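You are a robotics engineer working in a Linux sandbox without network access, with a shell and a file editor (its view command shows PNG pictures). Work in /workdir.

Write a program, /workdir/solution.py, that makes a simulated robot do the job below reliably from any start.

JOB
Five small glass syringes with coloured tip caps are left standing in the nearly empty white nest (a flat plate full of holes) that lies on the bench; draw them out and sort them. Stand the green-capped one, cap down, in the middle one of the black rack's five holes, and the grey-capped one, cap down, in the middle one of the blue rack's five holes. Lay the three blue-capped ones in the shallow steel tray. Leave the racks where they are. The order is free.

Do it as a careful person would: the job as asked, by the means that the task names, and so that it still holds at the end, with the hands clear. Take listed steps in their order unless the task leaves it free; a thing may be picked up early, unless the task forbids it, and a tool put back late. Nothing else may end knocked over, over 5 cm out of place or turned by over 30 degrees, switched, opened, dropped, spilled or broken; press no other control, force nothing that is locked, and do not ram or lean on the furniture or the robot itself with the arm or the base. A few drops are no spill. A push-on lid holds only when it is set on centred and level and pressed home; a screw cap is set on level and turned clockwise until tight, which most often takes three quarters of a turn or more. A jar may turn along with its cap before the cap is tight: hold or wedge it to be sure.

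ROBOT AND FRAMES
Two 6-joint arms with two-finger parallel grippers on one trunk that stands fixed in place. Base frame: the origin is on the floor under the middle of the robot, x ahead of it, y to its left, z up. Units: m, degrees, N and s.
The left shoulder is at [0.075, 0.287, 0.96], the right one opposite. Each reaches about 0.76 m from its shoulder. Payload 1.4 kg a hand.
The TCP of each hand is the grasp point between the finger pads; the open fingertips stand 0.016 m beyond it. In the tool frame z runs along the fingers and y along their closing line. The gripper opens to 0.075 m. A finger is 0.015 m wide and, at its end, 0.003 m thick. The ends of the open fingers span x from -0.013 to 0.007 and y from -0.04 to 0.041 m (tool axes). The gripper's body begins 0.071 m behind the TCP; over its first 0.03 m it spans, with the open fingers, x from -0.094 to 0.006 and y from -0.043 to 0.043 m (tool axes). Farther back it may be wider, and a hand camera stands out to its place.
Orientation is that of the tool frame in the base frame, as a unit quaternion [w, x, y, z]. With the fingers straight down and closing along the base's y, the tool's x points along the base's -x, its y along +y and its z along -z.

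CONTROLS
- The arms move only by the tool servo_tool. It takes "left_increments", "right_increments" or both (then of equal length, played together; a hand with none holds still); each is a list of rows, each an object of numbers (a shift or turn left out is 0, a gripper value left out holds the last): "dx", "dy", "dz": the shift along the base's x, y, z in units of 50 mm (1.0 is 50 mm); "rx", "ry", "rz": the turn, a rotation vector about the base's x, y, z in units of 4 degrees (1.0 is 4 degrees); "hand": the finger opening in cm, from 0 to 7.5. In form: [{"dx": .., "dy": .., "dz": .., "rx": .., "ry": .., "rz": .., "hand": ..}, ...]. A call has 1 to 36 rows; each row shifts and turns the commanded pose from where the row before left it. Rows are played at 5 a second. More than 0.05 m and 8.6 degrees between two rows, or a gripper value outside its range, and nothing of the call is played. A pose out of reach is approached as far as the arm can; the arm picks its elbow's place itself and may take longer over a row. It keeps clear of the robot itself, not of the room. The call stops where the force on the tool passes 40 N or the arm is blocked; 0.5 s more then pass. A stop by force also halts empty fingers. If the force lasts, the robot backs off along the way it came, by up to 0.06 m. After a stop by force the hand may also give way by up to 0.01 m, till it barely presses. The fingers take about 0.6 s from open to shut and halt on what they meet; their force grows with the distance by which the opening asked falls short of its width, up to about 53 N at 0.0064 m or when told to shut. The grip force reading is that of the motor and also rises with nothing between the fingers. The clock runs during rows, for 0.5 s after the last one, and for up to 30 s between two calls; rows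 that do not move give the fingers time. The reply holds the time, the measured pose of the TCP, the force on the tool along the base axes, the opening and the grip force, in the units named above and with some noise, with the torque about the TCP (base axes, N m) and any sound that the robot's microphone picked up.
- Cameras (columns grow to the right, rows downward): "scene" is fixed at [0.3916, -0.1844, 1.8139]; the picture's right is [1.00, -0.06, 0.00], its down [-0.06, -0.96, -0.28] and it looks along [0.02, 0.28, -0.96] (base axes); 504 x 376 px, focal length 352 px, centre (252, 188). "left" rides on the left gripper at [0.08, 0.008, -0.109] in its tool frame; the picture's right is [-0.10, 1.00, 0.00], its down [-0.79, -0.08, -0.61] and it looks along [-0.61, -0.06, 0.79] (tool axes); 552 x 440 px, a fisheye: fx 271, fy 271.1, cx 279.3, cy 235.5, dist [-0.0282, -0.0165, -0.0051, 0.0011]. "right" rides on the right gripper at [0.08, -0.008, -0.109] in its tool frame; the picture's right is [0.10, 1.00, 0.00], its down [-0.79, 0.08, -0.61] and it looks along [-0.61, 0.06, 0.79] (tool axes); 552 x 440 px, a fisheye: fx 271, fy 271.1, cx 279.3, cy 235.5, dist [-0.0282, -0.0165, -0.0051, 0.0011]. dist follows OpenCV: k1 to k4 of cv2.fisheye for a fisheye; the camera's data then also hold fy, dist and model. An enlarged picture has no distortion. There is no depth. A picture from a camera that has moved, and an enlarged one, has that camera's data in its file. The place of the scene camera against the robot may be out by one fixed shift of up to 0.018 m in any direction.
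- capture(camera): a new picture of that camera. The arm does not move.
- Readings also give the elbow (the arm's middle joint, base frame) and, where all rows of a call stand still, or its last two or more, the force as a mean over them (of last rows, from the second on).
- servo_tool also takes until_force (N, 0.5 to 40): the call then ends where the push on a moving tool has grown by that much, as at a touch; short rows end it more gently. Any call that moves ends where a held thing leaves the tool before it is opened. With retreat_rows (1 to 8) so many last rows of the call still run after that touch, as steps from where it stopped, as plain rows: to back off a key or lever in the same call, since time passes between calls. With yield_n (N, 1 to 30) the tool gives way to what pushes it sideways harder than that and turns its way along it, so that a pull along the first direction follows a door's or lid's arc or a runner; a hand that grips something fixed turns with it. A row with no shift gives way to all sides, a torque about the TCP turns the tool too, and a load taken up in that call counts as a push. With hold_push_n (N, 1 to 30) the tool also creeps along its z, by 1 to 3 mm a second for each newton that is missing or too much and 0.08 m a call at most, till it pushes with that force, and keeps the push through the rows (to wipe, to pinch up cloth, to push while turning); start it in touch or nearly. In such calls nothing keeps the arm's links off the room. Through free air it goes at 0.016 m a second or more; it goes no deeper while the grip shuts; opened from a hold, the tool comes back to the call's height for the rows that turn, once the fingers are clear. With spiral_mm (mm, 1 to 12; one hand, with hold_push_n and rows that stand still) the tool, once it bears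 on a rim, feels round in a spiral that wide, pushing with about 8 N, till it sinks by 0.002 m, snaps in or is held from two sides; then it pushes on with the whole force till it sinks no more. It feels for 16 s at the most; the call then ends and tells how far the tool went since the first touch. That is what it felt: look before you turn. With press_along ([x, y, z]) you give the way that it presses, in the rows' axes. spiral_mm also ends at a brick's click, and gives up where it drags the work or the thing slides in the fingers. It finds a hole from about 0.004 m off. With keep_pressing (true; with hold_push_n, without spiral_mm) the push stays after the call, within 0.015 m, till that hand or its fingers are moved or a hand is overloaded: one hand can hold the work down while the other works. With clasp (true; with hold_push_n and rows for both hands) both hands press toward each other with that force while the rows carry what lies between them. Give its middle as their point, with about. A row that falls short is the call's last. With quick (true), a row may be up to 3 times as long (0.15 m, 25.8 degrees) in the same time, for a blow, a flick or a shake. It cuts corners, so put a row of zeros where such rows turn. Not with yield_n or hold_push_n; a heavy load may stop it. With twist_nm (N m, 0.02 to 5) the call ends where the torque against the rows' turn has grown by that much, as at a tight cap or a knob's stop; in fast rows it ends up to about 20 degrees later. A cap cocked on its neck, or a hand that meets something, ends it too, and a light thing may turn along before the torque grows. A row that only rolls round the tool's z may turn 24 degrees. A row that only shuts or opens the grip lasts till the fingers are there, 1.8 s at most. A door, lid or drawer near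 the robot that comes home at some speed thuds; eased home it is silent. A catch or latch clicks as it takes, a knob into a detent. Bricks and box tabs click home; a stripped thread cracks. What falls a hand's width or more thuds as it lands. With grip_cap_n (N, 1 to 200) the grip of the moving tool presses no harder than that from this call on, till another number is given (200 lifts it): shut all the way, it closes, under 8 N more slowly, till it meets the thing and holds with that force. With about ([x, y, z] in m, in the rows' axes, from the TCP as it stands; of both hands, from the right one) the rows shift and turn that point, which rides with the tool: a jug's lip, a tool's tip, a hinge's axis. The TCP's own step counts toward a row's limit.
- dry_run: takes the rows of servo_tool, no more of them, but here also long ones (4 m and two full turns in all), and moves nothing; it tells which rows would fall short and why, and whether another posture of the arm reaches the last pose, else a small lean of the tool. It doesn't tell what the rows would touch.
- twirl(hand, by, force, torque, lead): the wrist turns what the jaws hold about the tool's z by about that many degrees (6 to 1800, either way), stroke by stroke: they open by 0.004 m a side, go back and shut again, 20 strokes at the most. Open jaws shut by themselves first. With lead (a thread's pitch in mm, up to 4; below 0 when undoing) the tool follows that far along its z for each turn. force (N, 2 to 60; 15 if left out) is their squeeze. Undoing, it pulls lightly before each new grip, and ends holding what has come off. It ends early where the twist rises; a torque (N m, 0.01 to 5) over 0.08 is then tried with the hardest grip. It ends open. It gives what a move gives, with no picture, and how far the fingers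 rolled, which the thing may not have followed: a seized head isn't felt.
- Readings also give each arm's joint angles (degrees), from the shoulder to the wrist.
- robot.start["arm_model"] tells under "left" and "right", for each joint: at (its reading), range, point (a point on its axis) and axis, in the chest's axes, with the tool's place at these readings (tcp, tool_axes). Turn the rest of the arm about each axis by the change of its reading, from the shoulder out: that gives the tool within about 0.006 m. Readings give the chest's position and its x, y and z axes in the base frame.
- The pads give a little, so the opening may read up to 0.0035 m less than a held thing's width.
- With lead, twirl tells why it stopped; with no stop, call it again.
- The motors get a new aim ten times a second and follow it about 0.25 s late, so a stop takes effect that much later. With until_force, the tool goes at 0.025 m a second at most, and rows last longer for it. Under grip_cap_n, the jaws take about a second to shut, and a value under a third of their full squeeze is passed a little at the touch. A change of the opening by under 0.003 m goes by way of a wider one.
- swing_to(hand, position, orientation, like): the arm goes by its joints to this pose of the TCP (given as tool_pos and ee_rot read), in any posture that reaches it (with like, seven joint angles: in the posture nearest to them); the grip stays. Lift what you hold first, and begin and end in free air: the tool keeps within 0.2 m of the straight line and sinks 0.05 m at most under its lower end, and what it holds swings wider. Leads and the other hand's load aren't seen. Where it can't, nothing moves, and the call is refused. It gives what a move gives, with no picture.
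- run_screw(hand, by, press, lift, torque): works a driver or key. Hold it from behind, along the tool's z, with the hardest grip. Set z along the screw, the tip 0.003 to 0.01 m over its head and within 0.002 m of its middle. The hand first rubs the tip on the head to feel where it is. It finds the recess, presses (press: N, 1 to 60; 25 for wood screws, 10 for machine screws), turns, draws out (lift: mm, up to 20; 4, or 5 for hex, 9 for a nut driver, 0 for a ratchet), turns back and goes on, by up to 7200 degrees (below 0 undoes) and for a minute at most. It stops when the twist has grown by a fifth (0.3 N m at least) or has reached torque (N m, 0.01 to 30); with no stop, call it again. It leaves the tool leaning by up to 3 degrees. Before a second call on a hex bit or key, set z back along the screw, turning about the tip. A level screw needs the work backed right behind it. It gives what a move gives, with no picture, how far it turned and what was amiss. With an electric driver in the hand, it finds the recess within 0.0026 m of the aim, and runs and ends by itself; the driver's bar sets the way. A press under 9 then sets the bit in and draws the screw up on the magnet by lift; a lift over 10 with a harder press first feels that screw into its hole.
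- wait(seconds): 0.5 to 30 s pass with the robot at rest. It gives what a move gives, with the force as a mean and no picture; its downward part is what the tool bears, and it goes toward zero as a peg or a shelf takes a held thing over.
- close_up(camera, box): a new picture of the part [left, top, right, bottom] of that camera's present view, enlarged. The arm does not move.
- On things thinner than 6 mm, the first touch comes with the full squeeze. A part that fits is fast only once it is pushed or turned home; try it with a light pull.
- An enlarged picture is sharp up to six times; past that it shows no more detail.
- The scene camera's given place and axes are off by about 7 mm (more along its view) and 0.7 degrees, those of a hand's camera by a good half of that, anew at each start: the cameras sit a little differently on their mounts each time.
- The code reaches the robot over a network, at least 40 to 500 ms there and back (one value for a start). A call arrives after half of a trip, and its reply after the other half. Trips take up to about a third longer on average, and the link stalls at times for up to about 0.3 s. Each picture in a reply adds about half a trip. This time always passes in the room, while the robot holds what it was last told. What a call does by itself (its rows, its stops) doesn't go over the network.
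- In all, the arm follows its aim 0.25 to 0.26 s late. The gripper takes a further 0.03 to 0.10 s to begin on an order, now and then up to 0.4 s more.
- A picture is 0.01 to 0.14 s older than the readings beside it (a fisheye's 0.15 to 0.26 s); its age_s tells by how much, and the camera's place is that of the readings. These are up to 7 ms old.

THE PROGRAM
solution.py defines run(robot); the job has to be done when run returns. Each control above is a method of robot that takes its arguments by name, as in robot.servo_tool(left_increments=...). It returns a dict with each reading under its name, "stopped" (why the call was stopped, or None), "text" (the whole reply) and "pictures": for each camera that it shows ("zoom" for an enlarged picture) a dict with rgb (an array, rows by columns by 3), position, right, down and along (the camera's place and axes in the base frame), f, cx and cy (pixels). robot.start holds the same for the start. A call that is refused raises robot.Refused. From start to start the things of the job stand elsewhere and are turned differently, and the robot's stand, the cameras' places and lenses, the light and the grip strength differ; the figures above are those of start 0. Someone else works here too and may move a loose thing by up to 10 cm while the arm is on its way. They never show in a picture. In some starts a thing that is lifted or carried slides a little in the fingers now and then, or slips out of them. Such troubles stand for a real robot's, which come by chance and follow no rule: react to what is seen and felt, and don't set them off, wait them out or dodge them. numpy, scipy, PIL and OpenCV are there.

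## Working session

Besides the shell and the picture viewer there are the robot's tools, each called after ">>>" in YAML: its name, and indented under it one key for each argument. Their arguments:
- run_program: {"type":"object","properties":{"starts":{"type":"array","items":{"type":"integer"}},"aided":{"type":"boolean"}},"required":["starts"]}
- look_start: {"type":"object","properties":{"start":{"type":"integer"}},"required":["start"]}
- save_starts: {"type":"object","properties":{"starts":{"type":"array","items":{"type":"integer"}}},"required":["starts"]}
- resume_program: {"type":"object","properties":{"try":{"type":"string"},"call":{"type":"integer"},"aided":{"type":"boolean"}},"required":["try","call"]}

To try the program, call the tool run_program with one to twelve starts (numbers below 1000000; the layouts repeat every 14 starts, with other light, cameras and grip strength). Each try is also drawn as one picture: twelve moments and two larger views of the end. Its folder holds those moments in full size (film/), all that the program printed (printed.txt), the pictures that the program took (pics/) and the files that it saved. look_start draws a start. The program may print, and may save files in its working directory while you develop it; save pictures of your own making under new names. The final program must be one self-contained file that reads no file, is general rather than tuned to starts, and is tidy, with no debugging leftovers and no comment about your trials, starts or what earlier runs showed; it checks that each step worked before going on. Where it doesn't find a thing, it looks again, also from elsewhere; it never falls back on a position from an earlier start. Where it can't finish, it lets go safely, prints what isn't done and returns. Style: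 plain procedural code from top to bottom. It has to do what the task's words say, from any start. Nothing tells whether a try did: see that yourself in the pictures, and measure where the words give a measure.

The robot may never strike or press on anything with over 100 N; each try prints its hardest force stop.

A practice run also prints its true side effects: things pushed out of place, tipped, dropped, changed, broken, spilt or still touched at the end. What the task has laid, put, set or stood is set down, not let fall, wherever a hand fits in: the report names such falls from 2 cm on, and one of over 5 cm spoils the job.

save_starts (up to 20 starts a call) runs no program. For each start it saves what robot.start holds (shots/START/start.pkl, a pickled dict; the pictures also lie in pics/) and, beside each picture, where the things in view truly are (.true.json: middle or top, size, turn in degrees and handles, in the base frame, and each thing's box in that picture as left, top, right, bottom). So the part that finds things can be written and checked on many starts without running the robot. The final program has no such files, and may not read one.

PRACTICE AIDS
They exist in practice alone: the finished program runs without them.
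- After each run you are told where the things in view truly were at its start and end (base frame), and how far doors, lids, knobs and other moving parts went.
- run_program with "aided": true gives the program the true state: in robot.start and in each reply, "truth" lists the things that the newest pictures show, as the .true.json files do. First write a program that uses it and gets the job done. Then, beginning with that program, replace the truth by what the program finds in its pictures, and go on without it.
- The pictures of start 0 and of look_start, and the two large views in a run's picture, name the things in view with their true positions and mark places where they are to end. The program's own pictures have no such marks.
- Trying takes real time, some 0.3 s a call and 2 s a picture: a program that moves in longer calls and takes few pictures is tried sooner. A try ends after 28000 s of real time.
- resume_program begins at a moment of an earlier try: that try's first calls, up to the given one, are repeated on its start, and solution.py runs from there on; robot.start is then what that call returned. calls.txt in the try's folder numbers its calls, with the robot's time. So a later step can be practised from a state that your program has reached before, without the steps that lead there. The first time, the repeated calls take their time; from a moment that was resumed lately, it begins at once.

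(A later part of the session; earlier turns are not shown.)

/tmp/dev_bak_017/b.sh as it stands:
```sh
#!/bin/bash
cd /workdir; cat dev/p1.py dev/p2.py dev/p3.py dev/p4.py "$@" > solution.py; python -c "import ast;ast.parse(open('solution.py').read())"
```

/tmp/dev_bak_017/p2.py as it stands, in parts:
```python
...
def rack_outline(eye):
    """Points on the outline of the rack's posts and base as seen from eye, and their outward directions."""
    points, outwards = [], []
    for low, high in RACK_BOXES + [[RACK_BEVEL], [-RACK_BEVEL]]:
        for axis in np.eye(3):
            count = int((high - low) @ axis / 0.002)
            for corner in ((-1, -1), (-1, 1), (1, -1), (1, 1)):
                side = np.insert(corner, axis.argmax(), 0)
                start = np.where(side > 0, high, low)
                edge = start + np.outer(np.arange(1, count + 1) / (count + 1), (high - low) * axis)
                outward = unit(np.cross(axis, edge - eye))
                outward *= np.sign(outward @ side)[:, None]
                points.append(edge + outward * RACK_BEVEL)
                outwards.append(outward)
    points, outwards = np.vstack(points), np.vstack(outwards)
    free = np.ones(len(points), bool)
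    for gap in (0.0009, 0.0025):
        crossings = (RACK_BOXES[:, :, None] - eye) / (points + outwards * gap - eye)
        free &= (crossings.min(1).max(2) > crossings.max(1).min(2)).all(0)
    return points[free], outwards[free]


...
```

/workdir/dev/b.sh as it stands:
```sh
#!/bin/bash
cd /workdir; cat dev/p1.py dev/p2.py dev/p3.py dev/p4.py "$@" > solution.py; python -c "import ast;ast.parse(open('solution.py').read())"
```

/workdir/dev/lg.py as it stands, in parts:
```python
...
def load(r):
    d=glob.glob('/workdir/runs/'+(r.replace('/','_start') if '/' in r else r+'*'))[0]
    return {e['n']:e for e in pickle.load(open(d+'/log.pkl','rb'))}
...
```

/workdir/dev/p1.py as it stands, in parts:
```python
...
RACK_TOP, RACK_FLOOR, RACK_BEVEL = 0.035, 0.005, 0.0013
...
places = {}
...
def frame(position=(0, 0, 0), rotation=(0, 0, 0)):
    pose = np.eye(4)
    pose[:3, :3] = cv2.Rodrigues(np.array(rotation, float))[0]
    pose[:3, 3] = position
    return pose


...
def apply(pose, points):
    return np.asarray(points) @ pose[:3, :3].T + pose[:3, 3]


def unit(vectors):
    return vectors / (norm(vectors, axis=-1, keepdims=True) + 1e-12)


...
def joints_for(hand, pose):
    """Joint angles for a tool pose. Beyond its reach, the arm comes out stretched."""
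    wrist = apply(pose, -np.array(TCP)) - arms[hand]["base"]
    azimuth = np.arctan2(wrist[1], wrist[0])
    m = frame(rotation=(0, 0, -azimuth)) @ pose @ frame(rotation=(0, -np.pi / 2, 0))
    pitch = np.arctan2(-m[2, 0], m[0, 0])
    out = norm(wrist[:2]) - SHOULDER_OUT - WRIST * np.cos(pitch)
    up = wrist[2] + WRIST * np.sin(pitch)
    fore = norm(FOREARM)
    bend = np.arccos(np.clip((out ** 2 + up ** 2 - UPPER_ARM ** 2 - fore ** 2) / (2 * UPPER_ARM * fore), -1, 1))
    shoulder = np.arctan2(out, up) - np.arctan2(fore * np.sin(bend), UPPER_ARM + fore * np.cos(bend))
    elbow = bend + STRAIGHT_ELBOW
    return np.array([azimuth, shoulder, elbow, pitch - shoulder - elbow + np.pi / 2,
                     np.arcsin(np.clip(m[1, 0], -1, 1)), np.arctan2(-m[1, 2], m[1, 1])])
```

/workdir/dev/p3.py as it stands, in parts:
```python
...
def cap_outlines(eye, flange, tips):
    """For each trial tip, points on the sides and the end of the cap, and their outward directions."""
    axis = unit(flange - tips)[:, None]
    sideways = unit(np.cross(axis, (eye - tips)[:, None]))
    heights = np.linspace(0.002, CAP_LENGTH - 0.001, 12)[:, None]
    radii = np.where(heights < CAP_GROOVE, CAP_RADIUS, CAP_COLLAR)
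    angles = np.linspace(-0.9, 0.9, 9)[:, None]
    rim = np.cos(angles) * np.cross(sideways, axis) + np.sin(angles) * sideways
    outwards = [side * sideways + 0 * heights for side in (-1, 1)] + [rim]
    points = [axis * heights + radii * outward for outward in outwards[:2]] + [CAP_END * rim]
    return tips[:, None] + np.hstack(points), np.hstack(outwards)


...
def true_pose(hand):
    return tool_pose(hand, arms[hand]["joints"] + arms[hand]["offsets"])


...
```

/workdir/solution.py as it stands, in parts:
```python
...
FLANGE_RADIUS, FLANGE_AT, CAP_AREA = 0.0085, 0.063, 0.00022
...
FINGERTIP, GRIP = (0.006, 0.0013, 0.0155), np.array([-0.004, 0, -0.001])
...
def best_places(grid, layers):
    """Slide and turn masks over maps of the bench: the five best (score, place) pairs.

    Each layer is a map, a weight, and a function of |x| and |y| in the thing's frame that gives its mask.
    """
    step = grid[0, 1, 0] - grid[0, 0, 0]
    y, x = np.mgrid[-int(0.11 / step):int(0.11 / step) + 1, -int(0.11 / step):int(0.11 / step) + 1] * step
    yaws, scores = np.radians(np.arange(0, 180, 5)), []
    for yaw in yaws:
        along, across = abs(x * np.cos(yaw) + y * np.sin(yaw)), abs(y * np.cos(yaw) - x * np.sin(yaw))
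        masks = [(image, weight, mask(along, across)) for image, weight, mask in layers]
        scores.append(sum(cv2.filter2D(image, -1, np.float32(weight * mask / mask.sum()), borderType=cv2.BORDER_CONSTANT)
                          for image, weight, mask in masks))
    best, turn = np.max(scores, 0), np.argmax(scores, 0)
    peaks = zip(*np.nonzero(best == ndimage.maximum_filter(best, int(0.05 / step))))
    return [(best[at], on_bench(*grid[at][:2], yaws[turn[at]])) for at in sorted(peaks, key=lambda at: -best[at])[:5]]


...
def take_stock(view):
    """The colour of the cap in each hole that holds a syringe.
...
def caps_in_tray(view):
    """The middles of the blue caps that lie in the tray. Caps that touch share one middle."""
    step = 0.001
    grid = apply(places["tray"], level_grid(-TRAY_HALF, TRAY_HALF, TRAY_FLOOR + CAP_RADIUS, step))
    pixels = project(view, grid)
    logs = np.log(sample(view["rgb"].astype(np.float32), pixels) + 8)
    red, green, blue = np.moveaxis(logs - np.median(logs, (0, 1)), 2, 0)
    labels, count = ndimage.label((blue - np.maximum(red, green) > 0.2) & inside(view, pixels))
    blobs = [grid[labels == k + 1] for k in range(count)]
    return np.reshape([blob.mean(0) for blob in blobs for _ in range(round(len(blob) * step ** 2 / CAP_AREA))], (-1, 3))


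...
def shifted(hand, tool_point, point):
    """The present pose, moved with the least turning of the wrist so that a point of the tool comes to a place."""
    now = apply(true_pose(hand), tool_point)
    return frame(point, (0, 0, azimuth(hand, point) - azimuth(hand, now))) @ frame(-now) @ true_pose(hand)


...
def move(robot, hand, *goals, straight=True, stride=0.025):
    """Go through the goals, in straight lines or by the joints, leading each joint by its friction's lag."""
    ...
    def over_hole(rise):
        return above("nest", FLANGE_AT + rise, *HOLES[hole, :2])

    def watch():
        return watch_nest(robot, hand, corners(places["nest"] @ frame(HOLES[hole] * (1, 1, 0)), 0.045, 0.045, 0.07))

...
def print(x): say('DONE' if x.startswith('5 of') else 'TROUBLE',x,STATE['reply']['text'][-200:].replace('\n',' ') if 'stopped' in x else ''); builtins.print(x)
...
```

```bash
cd /workdir; cat dev/p4.py; echo ------; cat dev/dbg.py; cat dev/sm.py
```

```text
# ---------------------------------------------------------------- the job

def above(name, height, x=0.0, y=0.0):
    return apply(places[name], (x, y, height))


def park(robot, hand):
    """Fold the arm away to its side, clear of the bench and the scene camera's view."""
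    point = arms[hand]["base"] + (0.163, 0.163 * SIDE[hand], 0.04)
    move(robot, hand, aim(hand, point, 0.09), straight=False)


def view_from(robot, hand, name, back, height, degrees, swing=0.0):
    """Take the hand to a lookout so far before and above a thing."""
    middle = above(name, height)
    point = middle - back * outward(hand, middle, swing)
    move(robot, hand, aim(hand, point, least_pitch(hand, [point], degrees, swing), swing), straight=False)


def spot(robot, camera, name):
    """Look for a thing and note its place: the camera's whole view, or None if the thing isn't in it."""
    view, area = look(robot, camera), WORK_AREA
    if camera in arms:
        point = true_pose(camera)[:3, 3]
        middle = (point + 0.04 * outward(camera, point))[:2]
        area = middle - 0.21, middle + 0.21
    if name == "tray":
        score, place = find_tray(view, *area)
        if score < (0.5 if camera in arms else 0.3):
            return None
        places[name] = place
        return view
    if name == "nest":
        guesses, size, find = nest_candidates(view, *area), (0.15, 0.15, RING_TOP), find_nest
    else:
        guesses, size, find = rack_candidates(view, name, *area), (0.085, 0.05, RACK_TOP), find_rack
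    for guess in guesses:
        fitted = find(moved(look(robot, camera, corners(guess, *size)), inv(guess)))
        if fitted is None:
            continue
        if camera in arms and name in places:
            adopt(camera, name, fitted)
        else:
            place = view["pose"] @ inv(fitted["pose"])
            places[name] = on_bench(*place[:2, 3], yaw_of(place))
        return view
    return None


def search(robot, hand, name):
    """Look for a thing with the hand's camera from place after place over the bench, then with the scene camera."""
    for y in (0.0, 0.2, 0.4):
        point = np.array([0.44, SIDE[hand] * y, BENCH + 0.18])
        move(robot, hand, aim(hand, point, least_pitch(hand, [point], 35)))
        if spot(robot, hand, name):
            return
    if not spot(robot, "scene", name):
        raise RuntimeError(f"the {name} was not found")


def calibrate(robot, hand):
    """Find out how the camera sits on the hand, from two views of the fingertips that agree."""
    arm, mounts = arms[hand], []
    arm["opening"] = 0.04
    for back, swing in ((0.15, 0), (0.135, 0), (0.17, 0), (0.11, 0), (0.14, 0.3), (0.14, -0.3)):
        view_from(robot, hand, "nest", back, 0.13, 25, swing)
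        view = look(robot, hand, corners(true_pose(hand) @ frame((0, 0, -0.02)), 0.02, 0.04, 0.04))
        mount = fit_mount(dict(view, pose=arm["given_mount"]), arm["width"])
        if mount is None:
            continue
        if any(norm((mount @ inv(other))[:3, 3]) < 0.0015 for other in mounts):
            arm.update(mount=mount, calibrated=True)
            return
        mounts.append(mount)
    raise RuntimeError(f"the {hand} fingertips were not seen")


def watch_nest(robot, hand, points):
    """Look closely at part of the nest and correct the arm by it: the view in the nest's frame."""
    view = track_nest(moved(look(robot, hand, points), inv(places["nest"])))
    if view is None:
        raise RuntimeError("the nest is not where it was")
    adopt(hand, "nest", view)
    return view


def survey(robot, hand, colour):
    """Find the nest and the syringes in it, from further lookouts if none of the colour shows."""
    arms[hand]["opening"] = 0.075
    for back, height, swing in ((0.07, 0.15, 0), (0.07, 0.15, 0.35), (0.07, 0.15, -0.35), (0.12, 0.2, 0)):
        view_from(robot, hand, "nest", back, height, 35, swing)
        view = find_nest(moved(look(robot, hand), inv(places["nest"])))
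        if view is None:
            continue
        adopt(hand, "nest", view)
        stock = take_stock(watch_nest(robot, hand, corners(places["nest"], 0.1, 0.085, RING_TOP)))
        if colour in stock.values():
            return stock
    raise RuntimeError(f"no {colour} cap was seen in the nest")


def clearance(hand, pose, flanges):
    """The least gap between the hand's fingers or camera and syringes standing with their flanges there."""
    balls = [(x, side * (PICK_OPENING / 2 + radius), z, radius) for side in (-1, 1)
             for x, z, radius in ((0.004, 0.014, 0.002), (-0.011, 0.014, 0.002), (0.002, -0.005, 0.004),
                                  (-0.02, 0.0, 0.004), (0.0, -0.025, 0.007))]
    balls = np.array(balls + [(*arms[hand]["mount"][:3, 3], 0.018)])
    gaps = apply(pose, balls[:, :3])[:, None] - np.reshape(flanges, (-1, 3))
    beside = np.maximum(norm(gaps[..., :2], axis=2) - FLANGE_RADIUS, 0)
    return (np.hypot(beside, np.maximum(gaps[..., 2], 0)) - balls[:, 3:]).min(initial=1)


def plan_pick(hand, stock, colour, target):
    """Choose the hole, and the hand's lean and swing, that keep best clear of the other syringes."""
    flanges = {hole: above("nest", FLANGE_AT, *HOLES[hole, :2]) for hole in stock}
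    ends = [above(target, FLANGE_AT + RACK_TOP + 0.015)] if target != "tray" else []
    plans = []
    for hole in (hole for hole in stock if stock[hole] == colour):
        others = [flanges[other] for other in stock if other != hole]
        for swing in (0, 0.25, -0.25):
            points = [flanges[hole], flanges[hole] + (0, 0, 0.04)] + ends
            pitch = least_pitch(hand, points, 40 if target == "tray" else 33, swing, GRIP)
            gap = clearance(hand, aim(hand, flanges[hole], pitch, swing, GRIP), others)
            away = norm(flanges[hole] - arms[hand]["base"])
            plans.append((min(gap, 0.005) - 0.006 * abs(swing) - 0.01 * away, hole, pitch, swing))
    return max(plans)[1:]


def pick(robot, hand, colour, target):
    """Grip a syringe of the colour by its flange and draw it out of the nest."""
    arm, stock = arms[hand], survey(robot, hand, colour)
    hole, pitch, swing = plan_pick(hand, stock, colour, target)

    def over_hole(rise):
        return above("nest", FLANGE_AT + rise, *HOLES[hole, :2])

    def watch():
        return watch_nest(robot, hand, corners(places["nest"] @ frame(HOLES[hole] * (1, 1, 0)), 0.045, 0.045, 0.07))

    arm["opening"] = PICK_OPENING
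    move(robot, hand, aim(hand, over_hole(0.04), pitch, swing, GRIP))
    if not any(seen == stock.get(other) == colour for other, seen in take_stock(watch()).items()):
        raise RuntimeError(f"the {colour} cap did not show from close by")
    for rise, leeway in ((0.028, (0.004, 0.0015, 0.004)), (0, (0.002, 0.0006, 0.002))):
        for attempt in range(6):
            move(robot, hand, shifted(hand, GRIP, over_hole(rise)) if attempt or not rise
                 else aim(hand, over_hole(rise), pitch, swing, GRIP), stride=0.01)
            watch()
            miss = apply(inv(true_pose(hand)), over_hole(rise)) - GRIP
            if (abs(miss) < leeway).all():
                break
        if (abs(miss) > 2.5 * np.array(leeway)).any():
            raise RuntimeError("the hand did not settle on the syringe")
    set_opening(robot, hand, 0)
    if not 0.009 < arm["width"] < 0.019:
        raise RuntimeError("the fingers did not close on the syringe")
    view = dict(watch(), pose=arm["mount"])
    flange, up = apply(inv(true_pose(hand)), over_hole(0)) * (1, 0, 1), true_pose(hand)[2, :3]
    arm["held"] = dict(gripped=flange, flange=flange, tip=flange - FLANGE_AT * up, up=up, pitch=pitch,
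                       pattern=upright_patch(view, flange, up, 0.009, 0.004)[0])
    withdraw(robot, hand)
    watch_held(hand, look(robot, hand, held_corners(hand)))


def withdraw(robot, hand):
    """Rise straight up till the hand and what it holds are over everything on the bench."""
    pose = true_pose(hand)
    point = apply(pose, GRIP)
    top = np.r_[point[:2], BENCH + FLANGE_AT + CARRY_HEIGHT]
    rise = min(0.035, BENCH + FLANGE_AT + 0.039 - point[2])
    if rise > 0.005:
        move(robot, hand, shifted(hand, GRIP, point + (0, 0, rise)), stride=0.008)
    pitch = least_pitch(hand, [top], np.degrees(np.arccos(-pose[2, 2])), 0, GRIP)
    move(robot, hand, aim(hand, top, pitch, 0, GRIP))


def let_go(robot, hand):
    arms[hand]["held"] = None
    set_opening(robot, hand, PICK_OPENING)
    withdraw(robot, hand)


def carry(robot, hand, point):
    """Take the held flange to a point, leaning further than at the pick only where the reach needs it."""
    held = arms[hand]["held"]
    pitch = least_pitch(hand, [point], np.degrees(held["pitch"]), 0, held["flange"])
    move(robot, hand, aim(hand, point, pitch, 0, held["flange"]))


def held_corners(hand):
    held = arms[hand]["held"]
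    return np.vstack([corners(true_pose(hand) @ frame(held[end] - (0, 0, 0.012)), 0.012, 0.015, 0.024)
                      for end in ("flange", "tip")])


def watch_held(hand, view, spans=(0.006, 0.02)):
    """Update how the syringe sits in the fingers, searching for its tip within the spans."""
    held, view = arms[hand]["held"], dict(view, pose=arms[hand]["mount"])
    shift, match = flange_shift(view, held)
    if match > 0.58:
        held.update(flange=held["gripped"] + shift, tip=held["tip"] + held["gripped"] + shift - held["flange"])
    best = 0.3
    for span in spans:
        tip, clearness = find_tip(view, held["flange"], held["tip"], span)
        if clearness > best:
            held["tip"], best = tip, clearness + 0.12
        if clearness > 0.5:
            break


def locate(robot, hand, name):
    """Carry the syringe to a lookout before its rack or tray, and find that afresh: the view from there."""
    for back, rise, sideways in ((0.03, 0, 0), (0.04, 0.02, 0), (0.08, 0.04, 0), (0.05, 0.02, 0.06), (0.05, 0.02, -0.06)):
        middle = above(name, FLANGE_AT + CARRY_HEIGHT + rise)
        carry(robot, hand, middle - back * outward(hand, middle) + sideways * outward(hand, middle, np.pi / 2))
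        view = spot(robot, hand, name)
        if view and norm((above(name, 0) - middle)[:2]) < 0.04:
            return view
    raise RuntimeError(f"the {name} is not near where it was")


def watch_rack(robot, hand, name, points):
    """Look at the rack and some points together and correct the arm by it: the view in the rack's frame."""
    view = look(robot, hand, np.vstack([corners(places[name], 0.074, 0.028, RACK_TOP), points]))
    view = track_rack(moved(view, inv(places[name])))
    if view is None:
        raise RuntimeError(f"the {name} is not where it was")
    adopt(hand, name, view)
    return view


def hanging(hand, point):
    """A pose in which the held syringe hangs with its tip at a point, as upright as the reach allows."""
    held = arms[hand]["held"]
    ends = [point + (0, 0, FLANGE_AT), point + (0, 0, FLANGE_AT - RACK_TOP)]
    pose = aim(hand, point, least_pitch(hand, ends, np.degrees(held["pitch"]), 0, held["flange"]), 0, held["tip"])
    axis = pose[:3, :3] @ unit(held["flange"] - held["tip"])
    turn = unit(np.cross(axis, (0, 0, 1))) * np.arccos(min(axis[2], 1))
    for part in (1, 0.75, 0.5, 0.25):
        righted = nudge(np.r_[0, 0, 0, part * turn], point) @ pose
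        if reachable(hand, righted, 0.05):
            return righted
    return pose


def stand_in_rack(robot, hand, name):
    """Lower the cap to the bottom of the rack's middle hole, steering by the picture."""
    held, entered = arms[hand]["held"], False
    locate(robot, hand, name)
    carry(robot, hand, above(name, FLANGE_AT + CARRY_HEIGHT))
    watch_held(hand, look(robot, hand, held_corners(hand)))
    move(robot, hand, hanging(hand, above(name, RACK_TOP + 0.015)))
    for _ in range(24):
        watch_held(hand, watch_rack(robot, hand, name, held_corners(hand)), () if entered else (0.004, 0.012))
        tip, flange = apply(inv(places[name]) @ true_pose(hand), [held["tip"], held["flange"]])
        entered = entered or tip[2] < RACK_TOP - 0.004 and norm(tip[:2]) < 0.003
        if entered and tip[2] < RACK_FLOOR + 0.003:
            return
        if entered:
            height = max(tip[2] - 0.013, RACK_FLOOR + 0.001)
            move(robot, hand, shifted(hand, held["flange"], above(name, height + FLANGE_AT)), stride=0.004)
            continue
        if tip[2] < RACK_TOP + 0.007 and norm(tip[:2]) < 0.0009:
            height = RACK_TOP - 0.007
        else:
            height = RACK_TOP + 0.004
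        move(robot, hand, shifted(hand, held["tip"], above(name, height)), stride=0.004)
    raise RuntimeError(f"the cap did not go into the {name}")


def lay_down(robot, hand, foot):
    """Set the cap down at foot and swing the flange down beyond it, so that the syringe lies."""
    held, out = arms[hand]["held"], outward(hand, foot)
    pitch = least_pitch(hand, [foot + 0.07 * out + (0, 0, height) for height in (0.02, 0.07)], 15, 0, held["flange"])
    start = aim(hand, foot, pitch, 0, held["tip"])
    move(robot, hand, frame((0, 0, 0.012)) @ start)
    first = np.arcsin((apply(start, held["flange"]) - foot) @ out / FLANGE_AT)
    arc = [foot + FLANGE_AT * (np.sin(tilt) * out + (0, 0, np.cos(tilt))) + 0.005 * (tilt - first) * out
           for tilt in np.linspace(first, np.radians(73), 7)]
    move(robot, hand, *[aim(hand, point, pitch, 0, held["flange"]) for point in arc], stride=0.006)


def least_room(room, gaps, count):
    """For each spot, the least room left round any of so many syringes if one lies there and the rest spread out."""
    if count <= 1:
        return room
    return np.minimum(room, [least_room(np.minimum(room, row), gaps, count - 1).max() for row in gaps])


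def free_spot(hand, caps, count):
    """Where in the tray to set a cap down, so that the next syringes keep clear of the walls and of each other."""
    axes = np.array([outward(hand, above("tray", 0), swing) for swing in (0, np.pi / 2)])
    feet = apply(places["tray"], level_grid(-TRAY_HALF, TRAY_HALF, TRAY_FLOOR + CAP_RADIUS, 0.004).reshape(-1, 3))
    outline = feet[:, None] + [(-0.004, -0.005), (-0.004, 0.005), (0.078, -0.016), (0.078, 0.016)] @ axes
    walls = (TRAY_HALF - TRAY_WALL - abs(apply(inv(places["tray"]), outline)[..., :2])).min((1, 2))
    feet, walls = feet[walls > 0.003], walls[walls > 0.003]

    def gaps(others):
        apart = abs((feet - others[:, None]) @ axes.T)
        return norm(np.maximum(apart - (0.07, 0), 0), axis=2) - 2 * FLANGE_RADIUS

    room = np.minimum(walls, gaps(caps - CAP_LENGTH / 2 * axes[0]).min(0, initial=1))
    return feet[(least_room(room, gaps(feet), count) + 0.1 * room).argmax()]


def lay_in_tray(robot, hand):
    """Lay the syringe in a free part of the tray."""
    held, view = arms[hand]["held"], locate(robot, hand, "tray")
    caps, own_cap = caps_in_tray(view), apply(true_pose(hand), 0.8 * held["tip"] + 0.2 * held["flange"])
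    caps = caps[norm(project(view, caps) - project(view, own_cap), axis=1) > 0.09 * view["f"]]
    foot, planned = free_spot(hand, caps, JOBS.count(("blue", "tray")) - len(caps)), places["tray"]
    carry(robot, hand, foot + (0, 0, FLANGE_AT + CARRY_HEIGHT))
    watch_held(hand, look(robot, hand, held_corners(hand)))
    seen, change = spot(robot, hand, "tray"), inv(planned) @ places["tray"]
    if not seen or norm(change[:2, 3]) > 0.012 or abs(change[1, 0]) > 0.2:
        raise RuntimeError("the tray is not where it was")
    lay_down(robot, hand, foot)


def lay_aside(robot, hand):
    """Lay a syringe that can't be taken to its place on a bare part of the bench."""
    middle = bare_spot(look(robot, "scene"), hand)
    foot = middle - FLANGE_AT / 2 * outward(hand, middle)
    carry(robot, hand, foot + (0, 0, FLANGE_AT + CARRY_HEIGHT))
    lay_down(robot, hand, foot)


def deliver(robot, hand, colour, target):
    """Bring a syringe of the colour to rest in its place, going on from whatever is already done."""
    if not arms[hand]["calibrated"]:
        calibrate(robot, hand)
    if not arms[hand]["held"]:
        pick(robot, hand, colour, target)
    if target == "tray":
        lay_in_tray(robot, hand)
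    else:
        stand_in_rack(robot, hand, target)


def check(robot, hand, target, count, swing):
    """See that a syringe stands in the rack's middle hole, or that so many lie in the tray."""
    view_from(robot, hand, target, 0.04, 0.15, 35, swing)
    view = spot(robot, hand, target)
    if view and target == "tray":
        if len(caps_in_tray(view)) >= count:
            return
    elif view and stands_in_rack(watch_rack(robot, hand, target, above(target, FLANGE_AT + 0.02))):
        return
    raise RuntimeError(f"the syringe is not seen in the {target}")


def attempt(step, robot, *arguments):
    """Carry out a step: whether it went without trouble."""
    try:
        step(robot, *arguments)
    except (RuntimeError, robot.Refused) as trouble:
        print(f"{step.__name__}: {trouble}")
        return False
    return True


def sort_one(robot, hand, colour, target, count):
    """Take one syringe to its place, starting over after trouble: whether it is seen there in the end."""
    arm = arms[hand]
    for _ in range(4):
        if attempt(deliver, robot, hand, colour, target):
            attempt(let_go, robot, hand)
            return any(attempt(check, robot, hand, target, count, swing) for swing in (0, 0.3, -0.3))
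        attempt(withdraw if arm["held"] else let_go, robot, hand)
        attempt(search, robot, hand, target if arm["held"] else "nest")
    if arm["held"]:
        attempt(lay_aside, robot, hand)
        attempt(let_go, robot, hand)
    return False


def run(robot):
    places.clear()
    for hand in SIDE:
        start_arm(robot, hand)
        attempt(park, robot, hand)
    for name in ("nest", "black rack", "blue rack", "tray"):
        spot(robot, "scene", name)
        for hand in SIDE:
            if name not in places:
                attempt(search, robot, hand, name)
                attempt(park, robot, hand)

    done, hand = [], "right"
    for colour, target in JOBS:
        if "nest" in places and target in places:
            nearer = "left" if above(target, 0)[1] > 0 else "right"
            if nearer != hand:
                attempt(park, robot, hand)
                hand = nearer
            if sort_one(robot, hand, colour, target, done.count(target) + 1):
                done.append(target)
                continue
        print(f"Not done: a {colour}-capped syringe is not in the {target}.")
    attempt(park, robot, hand)
    print(f"{len(done)} of {len(JOBS)} syringes are sorted.")
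------


# ---- dev logging
import pickle, traceback, time, copy, builtins
np.set_printoptions(precision=1, suppress=True, linewidth=170)
LOG=[]; SEEN={}; OUT=open('trace.txt','w'); STATE=dict(n=0,t=0,truth=None,q=[0,0])
def say(*a): builtins.print(STATE['n'],'%.0fs'%STATE['t'],*a,file=OUT,flush=True)
def mm(x): return (np.asarray(x)*1000).round(1)
class Spy:
    def __init__(s,r): s.r=r; s.start=r.start; s.Refused=r.Refused
    def __getattr__(s,name):
        def f(**kw):
            r=getattr(s.r,name)(**kw); STATE['n']+=1; STATE['t']=r.get('clock',STATE['t']); STATE['reply']=r
            if r.get('truth'):
                STATE['truth']=r['truth']
                for o in r['truth']:
                    if 'centre' in o and any(k in o['name'] for k in ('sample rack','steel tray','empty syringe nest','sample pot')):
                        old=SEEN.get(o['name']); SEEN[o['name']]=np.array(o['centre'])
                        if old is not None and norm(old-o['centre'])>.0025: say('MOVED',o['name'],mm(o['centre']-old))
            if 'sound' in r['text'].lower() or 'heard' in r['text'].lower(): say('SOUND',[l for l in r['text'].split('\n') if 'sound' in l.lower() or 'heard' in l.lower()])
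            return r
        return f
def wrap(name,after):
    f=globals()[name]
    def g(*a,**k):
        r=f(*a,**k); after(r,*a,**k); return r
    g.__name__=name; globals()[name]=g
def tr(key):
    return [(o['centre'],o['tilt'],o['foot_top_z'][0]) for o in STATE['truth'] or [] if key in o['name'] and 'centre' in o]
def _look(r,robot,hand,points=None):
    LOG.append(dict(n=STATE['n'],hand=hand,view=r,arm=copy.deepcopy(arms.get(hand)),places=dict(places),truth=STATE['reply'].get('truth')))
def _move(r,robot,hand,*goals,**k):
    say('  move',hand[0],'goal',mm(goals[-1][:3,3]),'err',mm(true_pose(hand)[:3,3]-goals[-1][:3,3]),'dq',np.degrees(arms[hand]['joints']+arms[hand]['offsets']-joints_for(hand,goals[-1])).round(2).tolist(),'w',arms[hand]['width'])
def _adopt(r,hand,name,view): say('  adopt',name,'tcp',mm(true_pose(hand)[:3,3]),'off',np.degrees(arms[hand]['offsets']),'place',mm(places[name][:2,3]),'%.1f'%np.degrees(yaw_of(places[name])))
def _held(r,hand,view,*a):
    h=arms[hand]['held']; say('  held fl',mm(h['flange']-h['gripped']),'tip',mm(h['tip']-h['gripped']+FLANGE_AT*h['up']),[round(float(x),2) for x in STATE['q']],[t for t in tr('capped') if norm(t[0]-apply(true_pose(hand),h['flange']/2+h['tip']/2))<.03],*[('RACK',mm(apply(inv(places[k])@true_pose(hand),h['tip'])).tolist()) for k in places if 'rack' in k and norm(places[k][:2,3]-true_pose(hand)[:2,3])<.02])
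wrap('flange_shift',lambda r,*a: STATE['q'].__setitem__(0,r[1])); wrap('find_tip',lambda r,*a: STATE['q'].__setitem__(1,r[1]))
wrap('look',_look); wrap('move',_move); wrap('adopt',_adopt); wrap('watch_held',_held)
wrap('caps_in_tray',lambda r,*a: say('CAPS',mm(r[:,:2]).tolist()))
wrap('free_spot',lambda r,hand,caps,count: say('FOOT',mm(r[:2]),count))
def print(x): say('DONE' if x.startswith('5 of') else 'TROUBLE',x,STATE['reply']['text'][-200:].replace('\n',' ') if 'stopped' in x else ''); builtins.print(x)
wrap('take_stock',lambda r,v: say('STOCK',{int(k):c for k,c in r.items()}))
wrap('plan_pick',lambda r,*a: say('PLAN',int(r[0]),np.degrees(r[1:])))
wrap('calibrate',lambda r,robot,hand: say('CAL',hand,mm(apply(arms[hand]['given_mount']@inv(arms[hand]['mount']),FINGERTIP))))
wrap('set_opening',lambda r,robot,hand,o: say('GRIP',o,arms[hand]['width'],STATE['reply'][hand+'_finger_force']))
wrap('spot',lambda r,robot,cam,name: say('SPOT',cam,name,mm(places[name][:2,3]).tolist(),round(np.degrees(yaw_of(places[name])))) if r else say('NOTE no',name,'in',cam))
_run=run
def run(robot):
    try: _run(Spy(robot))
    except Exception: say(traceback.format_exc()); builtins.print(traceback.format_exc()[-100:])
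    pickle.dump(LOG,open('log.pkl','wb'))
import sys,glob,re,ast,numpy as np
for d in sorted(glob.glob('/workdir/runs/%s*'%sys.argv[1])):
    T=open(d+'/trace.txt').read().split('\n'); print('==',d.split('/')[-1],T[-2][:60])
    for l in T:
        if any(k in l for k in ('MOVED','SOUND','Error','TROUBLE','NOTE')): print('  ',l[:170])
        m=re.search(r'held fl \[(.*?)\] tip \[(.*?)\] (\[.*?\])',l)
        if m:
            f=np.array(m[1].split(),float); t=np.array(m[2].split(),float); q=ast.literal_eval(m[3])
            if np.linalg.norm(f)>1.6 or np.linalg.norm(t)>5 or q[0]<.3 or .19<q[1]<.4: print('  ',l[:150])
    print('   grips',[l.split()[4][3:] for l in T if 'GRIP 0 ' in l],'racklooks',sum('RACK' in l for l in T))
```

```bash
cd /workdir; python - <<'E'
import re
p='dev/p4.py'; s=open(p).read()
s=s.replace('''    if not any(seen == stock.get(other) == colour for other, seen in take_stock(watch()).items()):
        raise RuntimeError(f"the {colour} cap did not show from close by")
''','''    close_by = take_stock(watch())
    if close_by.get(hole, colour) != colour or not any(close_by.get(other) == stock[other] == colour for other in stock):
        raise RuntimeError(f"the {colour} cap did not show from close by")
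'''.replace('''    if close_by.get(hole, colour) != colour or not any(close_by.get(other) == stock[other] == colour for other in stock):
''','''    confirmed = any(close_by.get(other) == stock[other] == colour for other in stock)
    if not confirmed or close_by.get(hole, colour) != colour:
'''))
s=s.replace('''        for attempt in range(6):
            move(robot, hand, shifted(hand, GRIP, over_hole(rise)) if attempt or not rise''','''        for correction in range(6):
            move(robot, hand, shifted(hand, GRIP, over_hole(rise)) if correction or not rise''')
s=s.replace('''    for back, rise, sideways in ((0.03, 0, 0), (0.04, 0.02, 0), (0.08, 0.04, 0), (0.05, 0.02, 0.06), (0.05, 0.02, -0.06)):
''','''    lookouts = (0.03, 0, 0), (0.04, 0.02, 0), (0.08, 0.04, 0), (0.05, 0.02, 0.06), (0.05, 0.02, -0.06)
    for back, rise, sideways in lookouts:
''')
open(p,'w').write(s)
p='dev/p2.py'; s=open(p).read()
s=s.replace('''        masks = [(image, weight, mask(along, across)) for image, weight, mask in layers]
        scores.append(sum(cv2.filter2D(image, -1, np.float32(weight * mask / mask.sum()), borderType=cv2.BORDER_CONSTANT)
                          for image, weight, mask in masks))
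''','''        masks = [(image, weight, mask(along, across)) for image, weight, mask in layers]
        scores.append(sum(weight * cv2.filter2D(image, -1, mask / mask.sum(), borderType=cv2.BORDER_CONSTANT)
                          for image, weight, mask in masks))
''')
s=s.replace('''    return np.reshape([blob.mean(0) for blob in blobs for _ in range(round(len(blob) * step ** 2 / CAP_AREA))], (-1, 3))
''','''    caps = [blob.mean(0) for blob in blobs for _ in range(round(len(blob) * step ** 2 / CAP_AREA))]
    return np.reshape(caps, (-1, 3))
''')
open(p,'w').write(s)
E
dev/b.sh; awk 'length>120{print FILENAME": "FNR": "length}' solution.py
python - <<'E'
import ast,re
src=open('/workdir/solution.py').read()
t=ast.parse(src)
names=[]
for n in t.body:
    if isinstance(n,ast.Assign):
        for x in ast.walk(n.targets[0]):
            if isinstance(x,ast.Name): names.append(x.id)
    elif isinstance(n,ast.FunctionDef): names.append(n.name)
    elif isinstance(n,(ast.Import,ast.ImportFrom)): names+= [a.asname or a.name for a in n.names]
used=[x.id for x in ast.walk(t) if isinstance(x,ast.Name) and isinstance(x.ctx,ast.Load)]
print('unused',[n for n in names if n not in used])
for f in t.body:
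    if isinstance(f,ast.FunctionDef):
        st={x.id for x in ast.walk(f) if isinstance(x,ast.Name) and isinstance(x.ctx,ast.Store)}|{a.arg for a in f.args.args}
        ld={x.id for x in ast.walk(f) if isinstance(x,ast.Name) and isinstance(x.ctx,ast.Load)}
        if st-ld-{'_'}: print(f.name,'unused locals',st-ld-{'_'})
        if st&set(names): print(f.name,'shadows',st&set(names))
E
ls shots | head -50 | tr '\n' ' '; ls runs | tr '\n' ' '
```

```text
unused ['run']
joints_for shadows {'azimuth'}
rack_outline shadows {'outward'}
cap_outlines shadows {'outward'}
stand_in_rack unused locals {'flange'}
0 1 10 11 12 13 2 3 4 5 6 7 8 9 002_start0 003_start0 004_start0 005_start0 005_start1 006_start0 007_start0 008_start0 009_start1 009_start10 009_start4 009_start6 009_start7 009_start8 010_start1 011_start10 011_start11 011_start13 011_start4 011_start7 011_start8 012_start1 013_start1 014_start1 015_start0 015_start2 015_start3 015_start4 015_start5 015_start6 015_start7 015_start8 016_start1017 016_start123457 016_start2026 016_start3035 016_start4044 016_start5053 016_start6048 016_start654321 016_start70001 016_start80012 017_start10 017_start11 017_start12 017_start13 017_start214 017_start327 017_start438 017_start9 018_start14 018_start15 018_start16 018_start17 018_start19 018_start20 018_start21 018_start214 019_start10 019_start14 019_start15 019_start17 019_start19 020_start10 
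```

```bash
cd /workdir; python - <<'E'
p='dev/p1.py'; s=open(p).read()
s=s.replace('''    azimuth = np.arctan2(wrist[1], wrist[0])
    m = frame(rotation=(0, 0, -azimuth))''','''    heading = np.arctan2(wrist[1], wrist[0])
    m = frame(rotation=(0, 0, -heading))''').replace("np.array([azimuth, shoulder,","np.array([heading, shoulder,")
open(p,'w').write(s)
p='dev/p2.py'; s=open(p).read()
s=s.replace('''                outward = unit(np.cross(axis, edge - eye))
                outward *= np.sign(outward @ side)[:, None]
                points.append(edge + outward * RACK_BEVEL)
                outwards.append(outward)
''','''                normals = unit(np.cross(axis, edge - eye))
                normals *= np.sign(normals @ side)[:, None]
                points.append(edge + normals * RACK_BEVEL)
                outwards.append(normals)
''')
open(p,'w').write(s)
p='dev/p3.py'; s=open(p).read()
s=s.replace("[axis * heights + radii * outward for outward in outwards[:2]]","[axis * heights + radii * normals for normals in outwards[:2]]")
open(p,'w').write(s)
p='dev/p4.py'; s=open(p).read()
s=s.replace('''        tip, flange = apply(inv(places[name]) @ true_pose(hand), [held["tip"], held["flange"]])
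''','''        tip = apply(inv(places[name]) @ true_pose(hand), held["tip"])
''')
open(p,'w').write(s)
E
dev/b.sh dev/dbg.py
python - <<'E'
import pickle,sys,numpy as np
src=''.join(open(f'/workdir/dev/p{k}.py').read() for k in (1,2,3,4))
G={}; exec(src,G); O={}; exec(''.join(open(f'/tmp/dev_bak_017/p{k}.py').read() for k in (1,2,3,4)),O)
for s in (0,3,7):
    st=pickle.load(open(f'/workdir/shots/{s}/start.pkl','rb'))
    p=st['pictures']['scene']; v=dict(p,pose=G['camera_pose'](p))
    sc,pl=G['find_tray'](v,*G['WORK_AREA']); print(s,round(float(sc),3),pl[:2,3].round(3),[c[:2,3].round(3).tolist() for n in ('black rack','blue rack') for c in G['rack_candidates'](v,n,*G['WORK_AREA'])[:1]])
    sc,pl=O['find_tray'](v,*O['WORK_AREA']); print(s,round(float(sc),3),pl[:2,3].round(3))
E
```

```text
0 0.816 [0.645 0.362] [[0.436, -0.254], [0.592, -0.224]]Traceback (most recent call last):
  File "<stdin>", line 8, in <module>
KeyError: 'find_tray'
```

```bash
cd /workdir; python - <<'E'
import pickle,sys,json,glob,numpy as np
src=''.join(open(f'/workdir/dev/p{k}.py').read() for k in (1,2,3,4))
G={}; exec(src,G)
for s in range(14):
    st=pickle.load(open(f'/workdir/shots/{s}/start.pkl','rb'))
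    p=st['pictures']['scene']; v=dict(p,pose=G['camera_pose'](p))
    T=json.load(open(glob.glob(f'/workdir/shots/{s}/pics/*scene.true.json')[0]))
    T=T if isinstance(T,list) else T.get('things',T)
    tr=[o for o in T if 'steel tray' in o['name'] and 'centre' in o]
    sc,pl=G['find_tray'](v,*G['WORK_AREA']); print(s,round(float(sc),2),pl[:2,3].round(3),tr[0]['centre'] if tr else None)
E
```

```text
0 0.82 [0.645 0.362] [0.625, 0.36, 0.809]
1 0.63 [0.575 0.207] [0.58, 0.199, 0.809]
2 0.87 [0.575 0.207] [0.561, 0.223, 0.809]
3 0.94 [0.483 0.292] [0.464, 0.293, 0.809]
4 0.75 [0.5  0.28] [0.5, 0.278, 0.809]
5 0.69 [0.433 0.235] [0.42, 0.234, 0.809]
6 0.55 [0.465 0.257] [0.47, 0.276, 0.809]
7 0.47 [0.545 0.207] [0.541, 0.199, 0.809]
8 0.81 [0.44  0.142] [0.421, 0.153, 0.809]
9 0.75 [0.51  0.165] [0.495, 0.185, 0.809]
10 0.42 [0.523 0.272] [0.518, 0.271, 0.809]
11 0.67 [0.51  0.262] [0.512, 0.26, 0.809]
12 0.77 [0.543 0.25 ] [0.536, 0.268, 0.809]
13 0.69 [0.473 0.28 ] [0.471, 0.282, 0.809]
```

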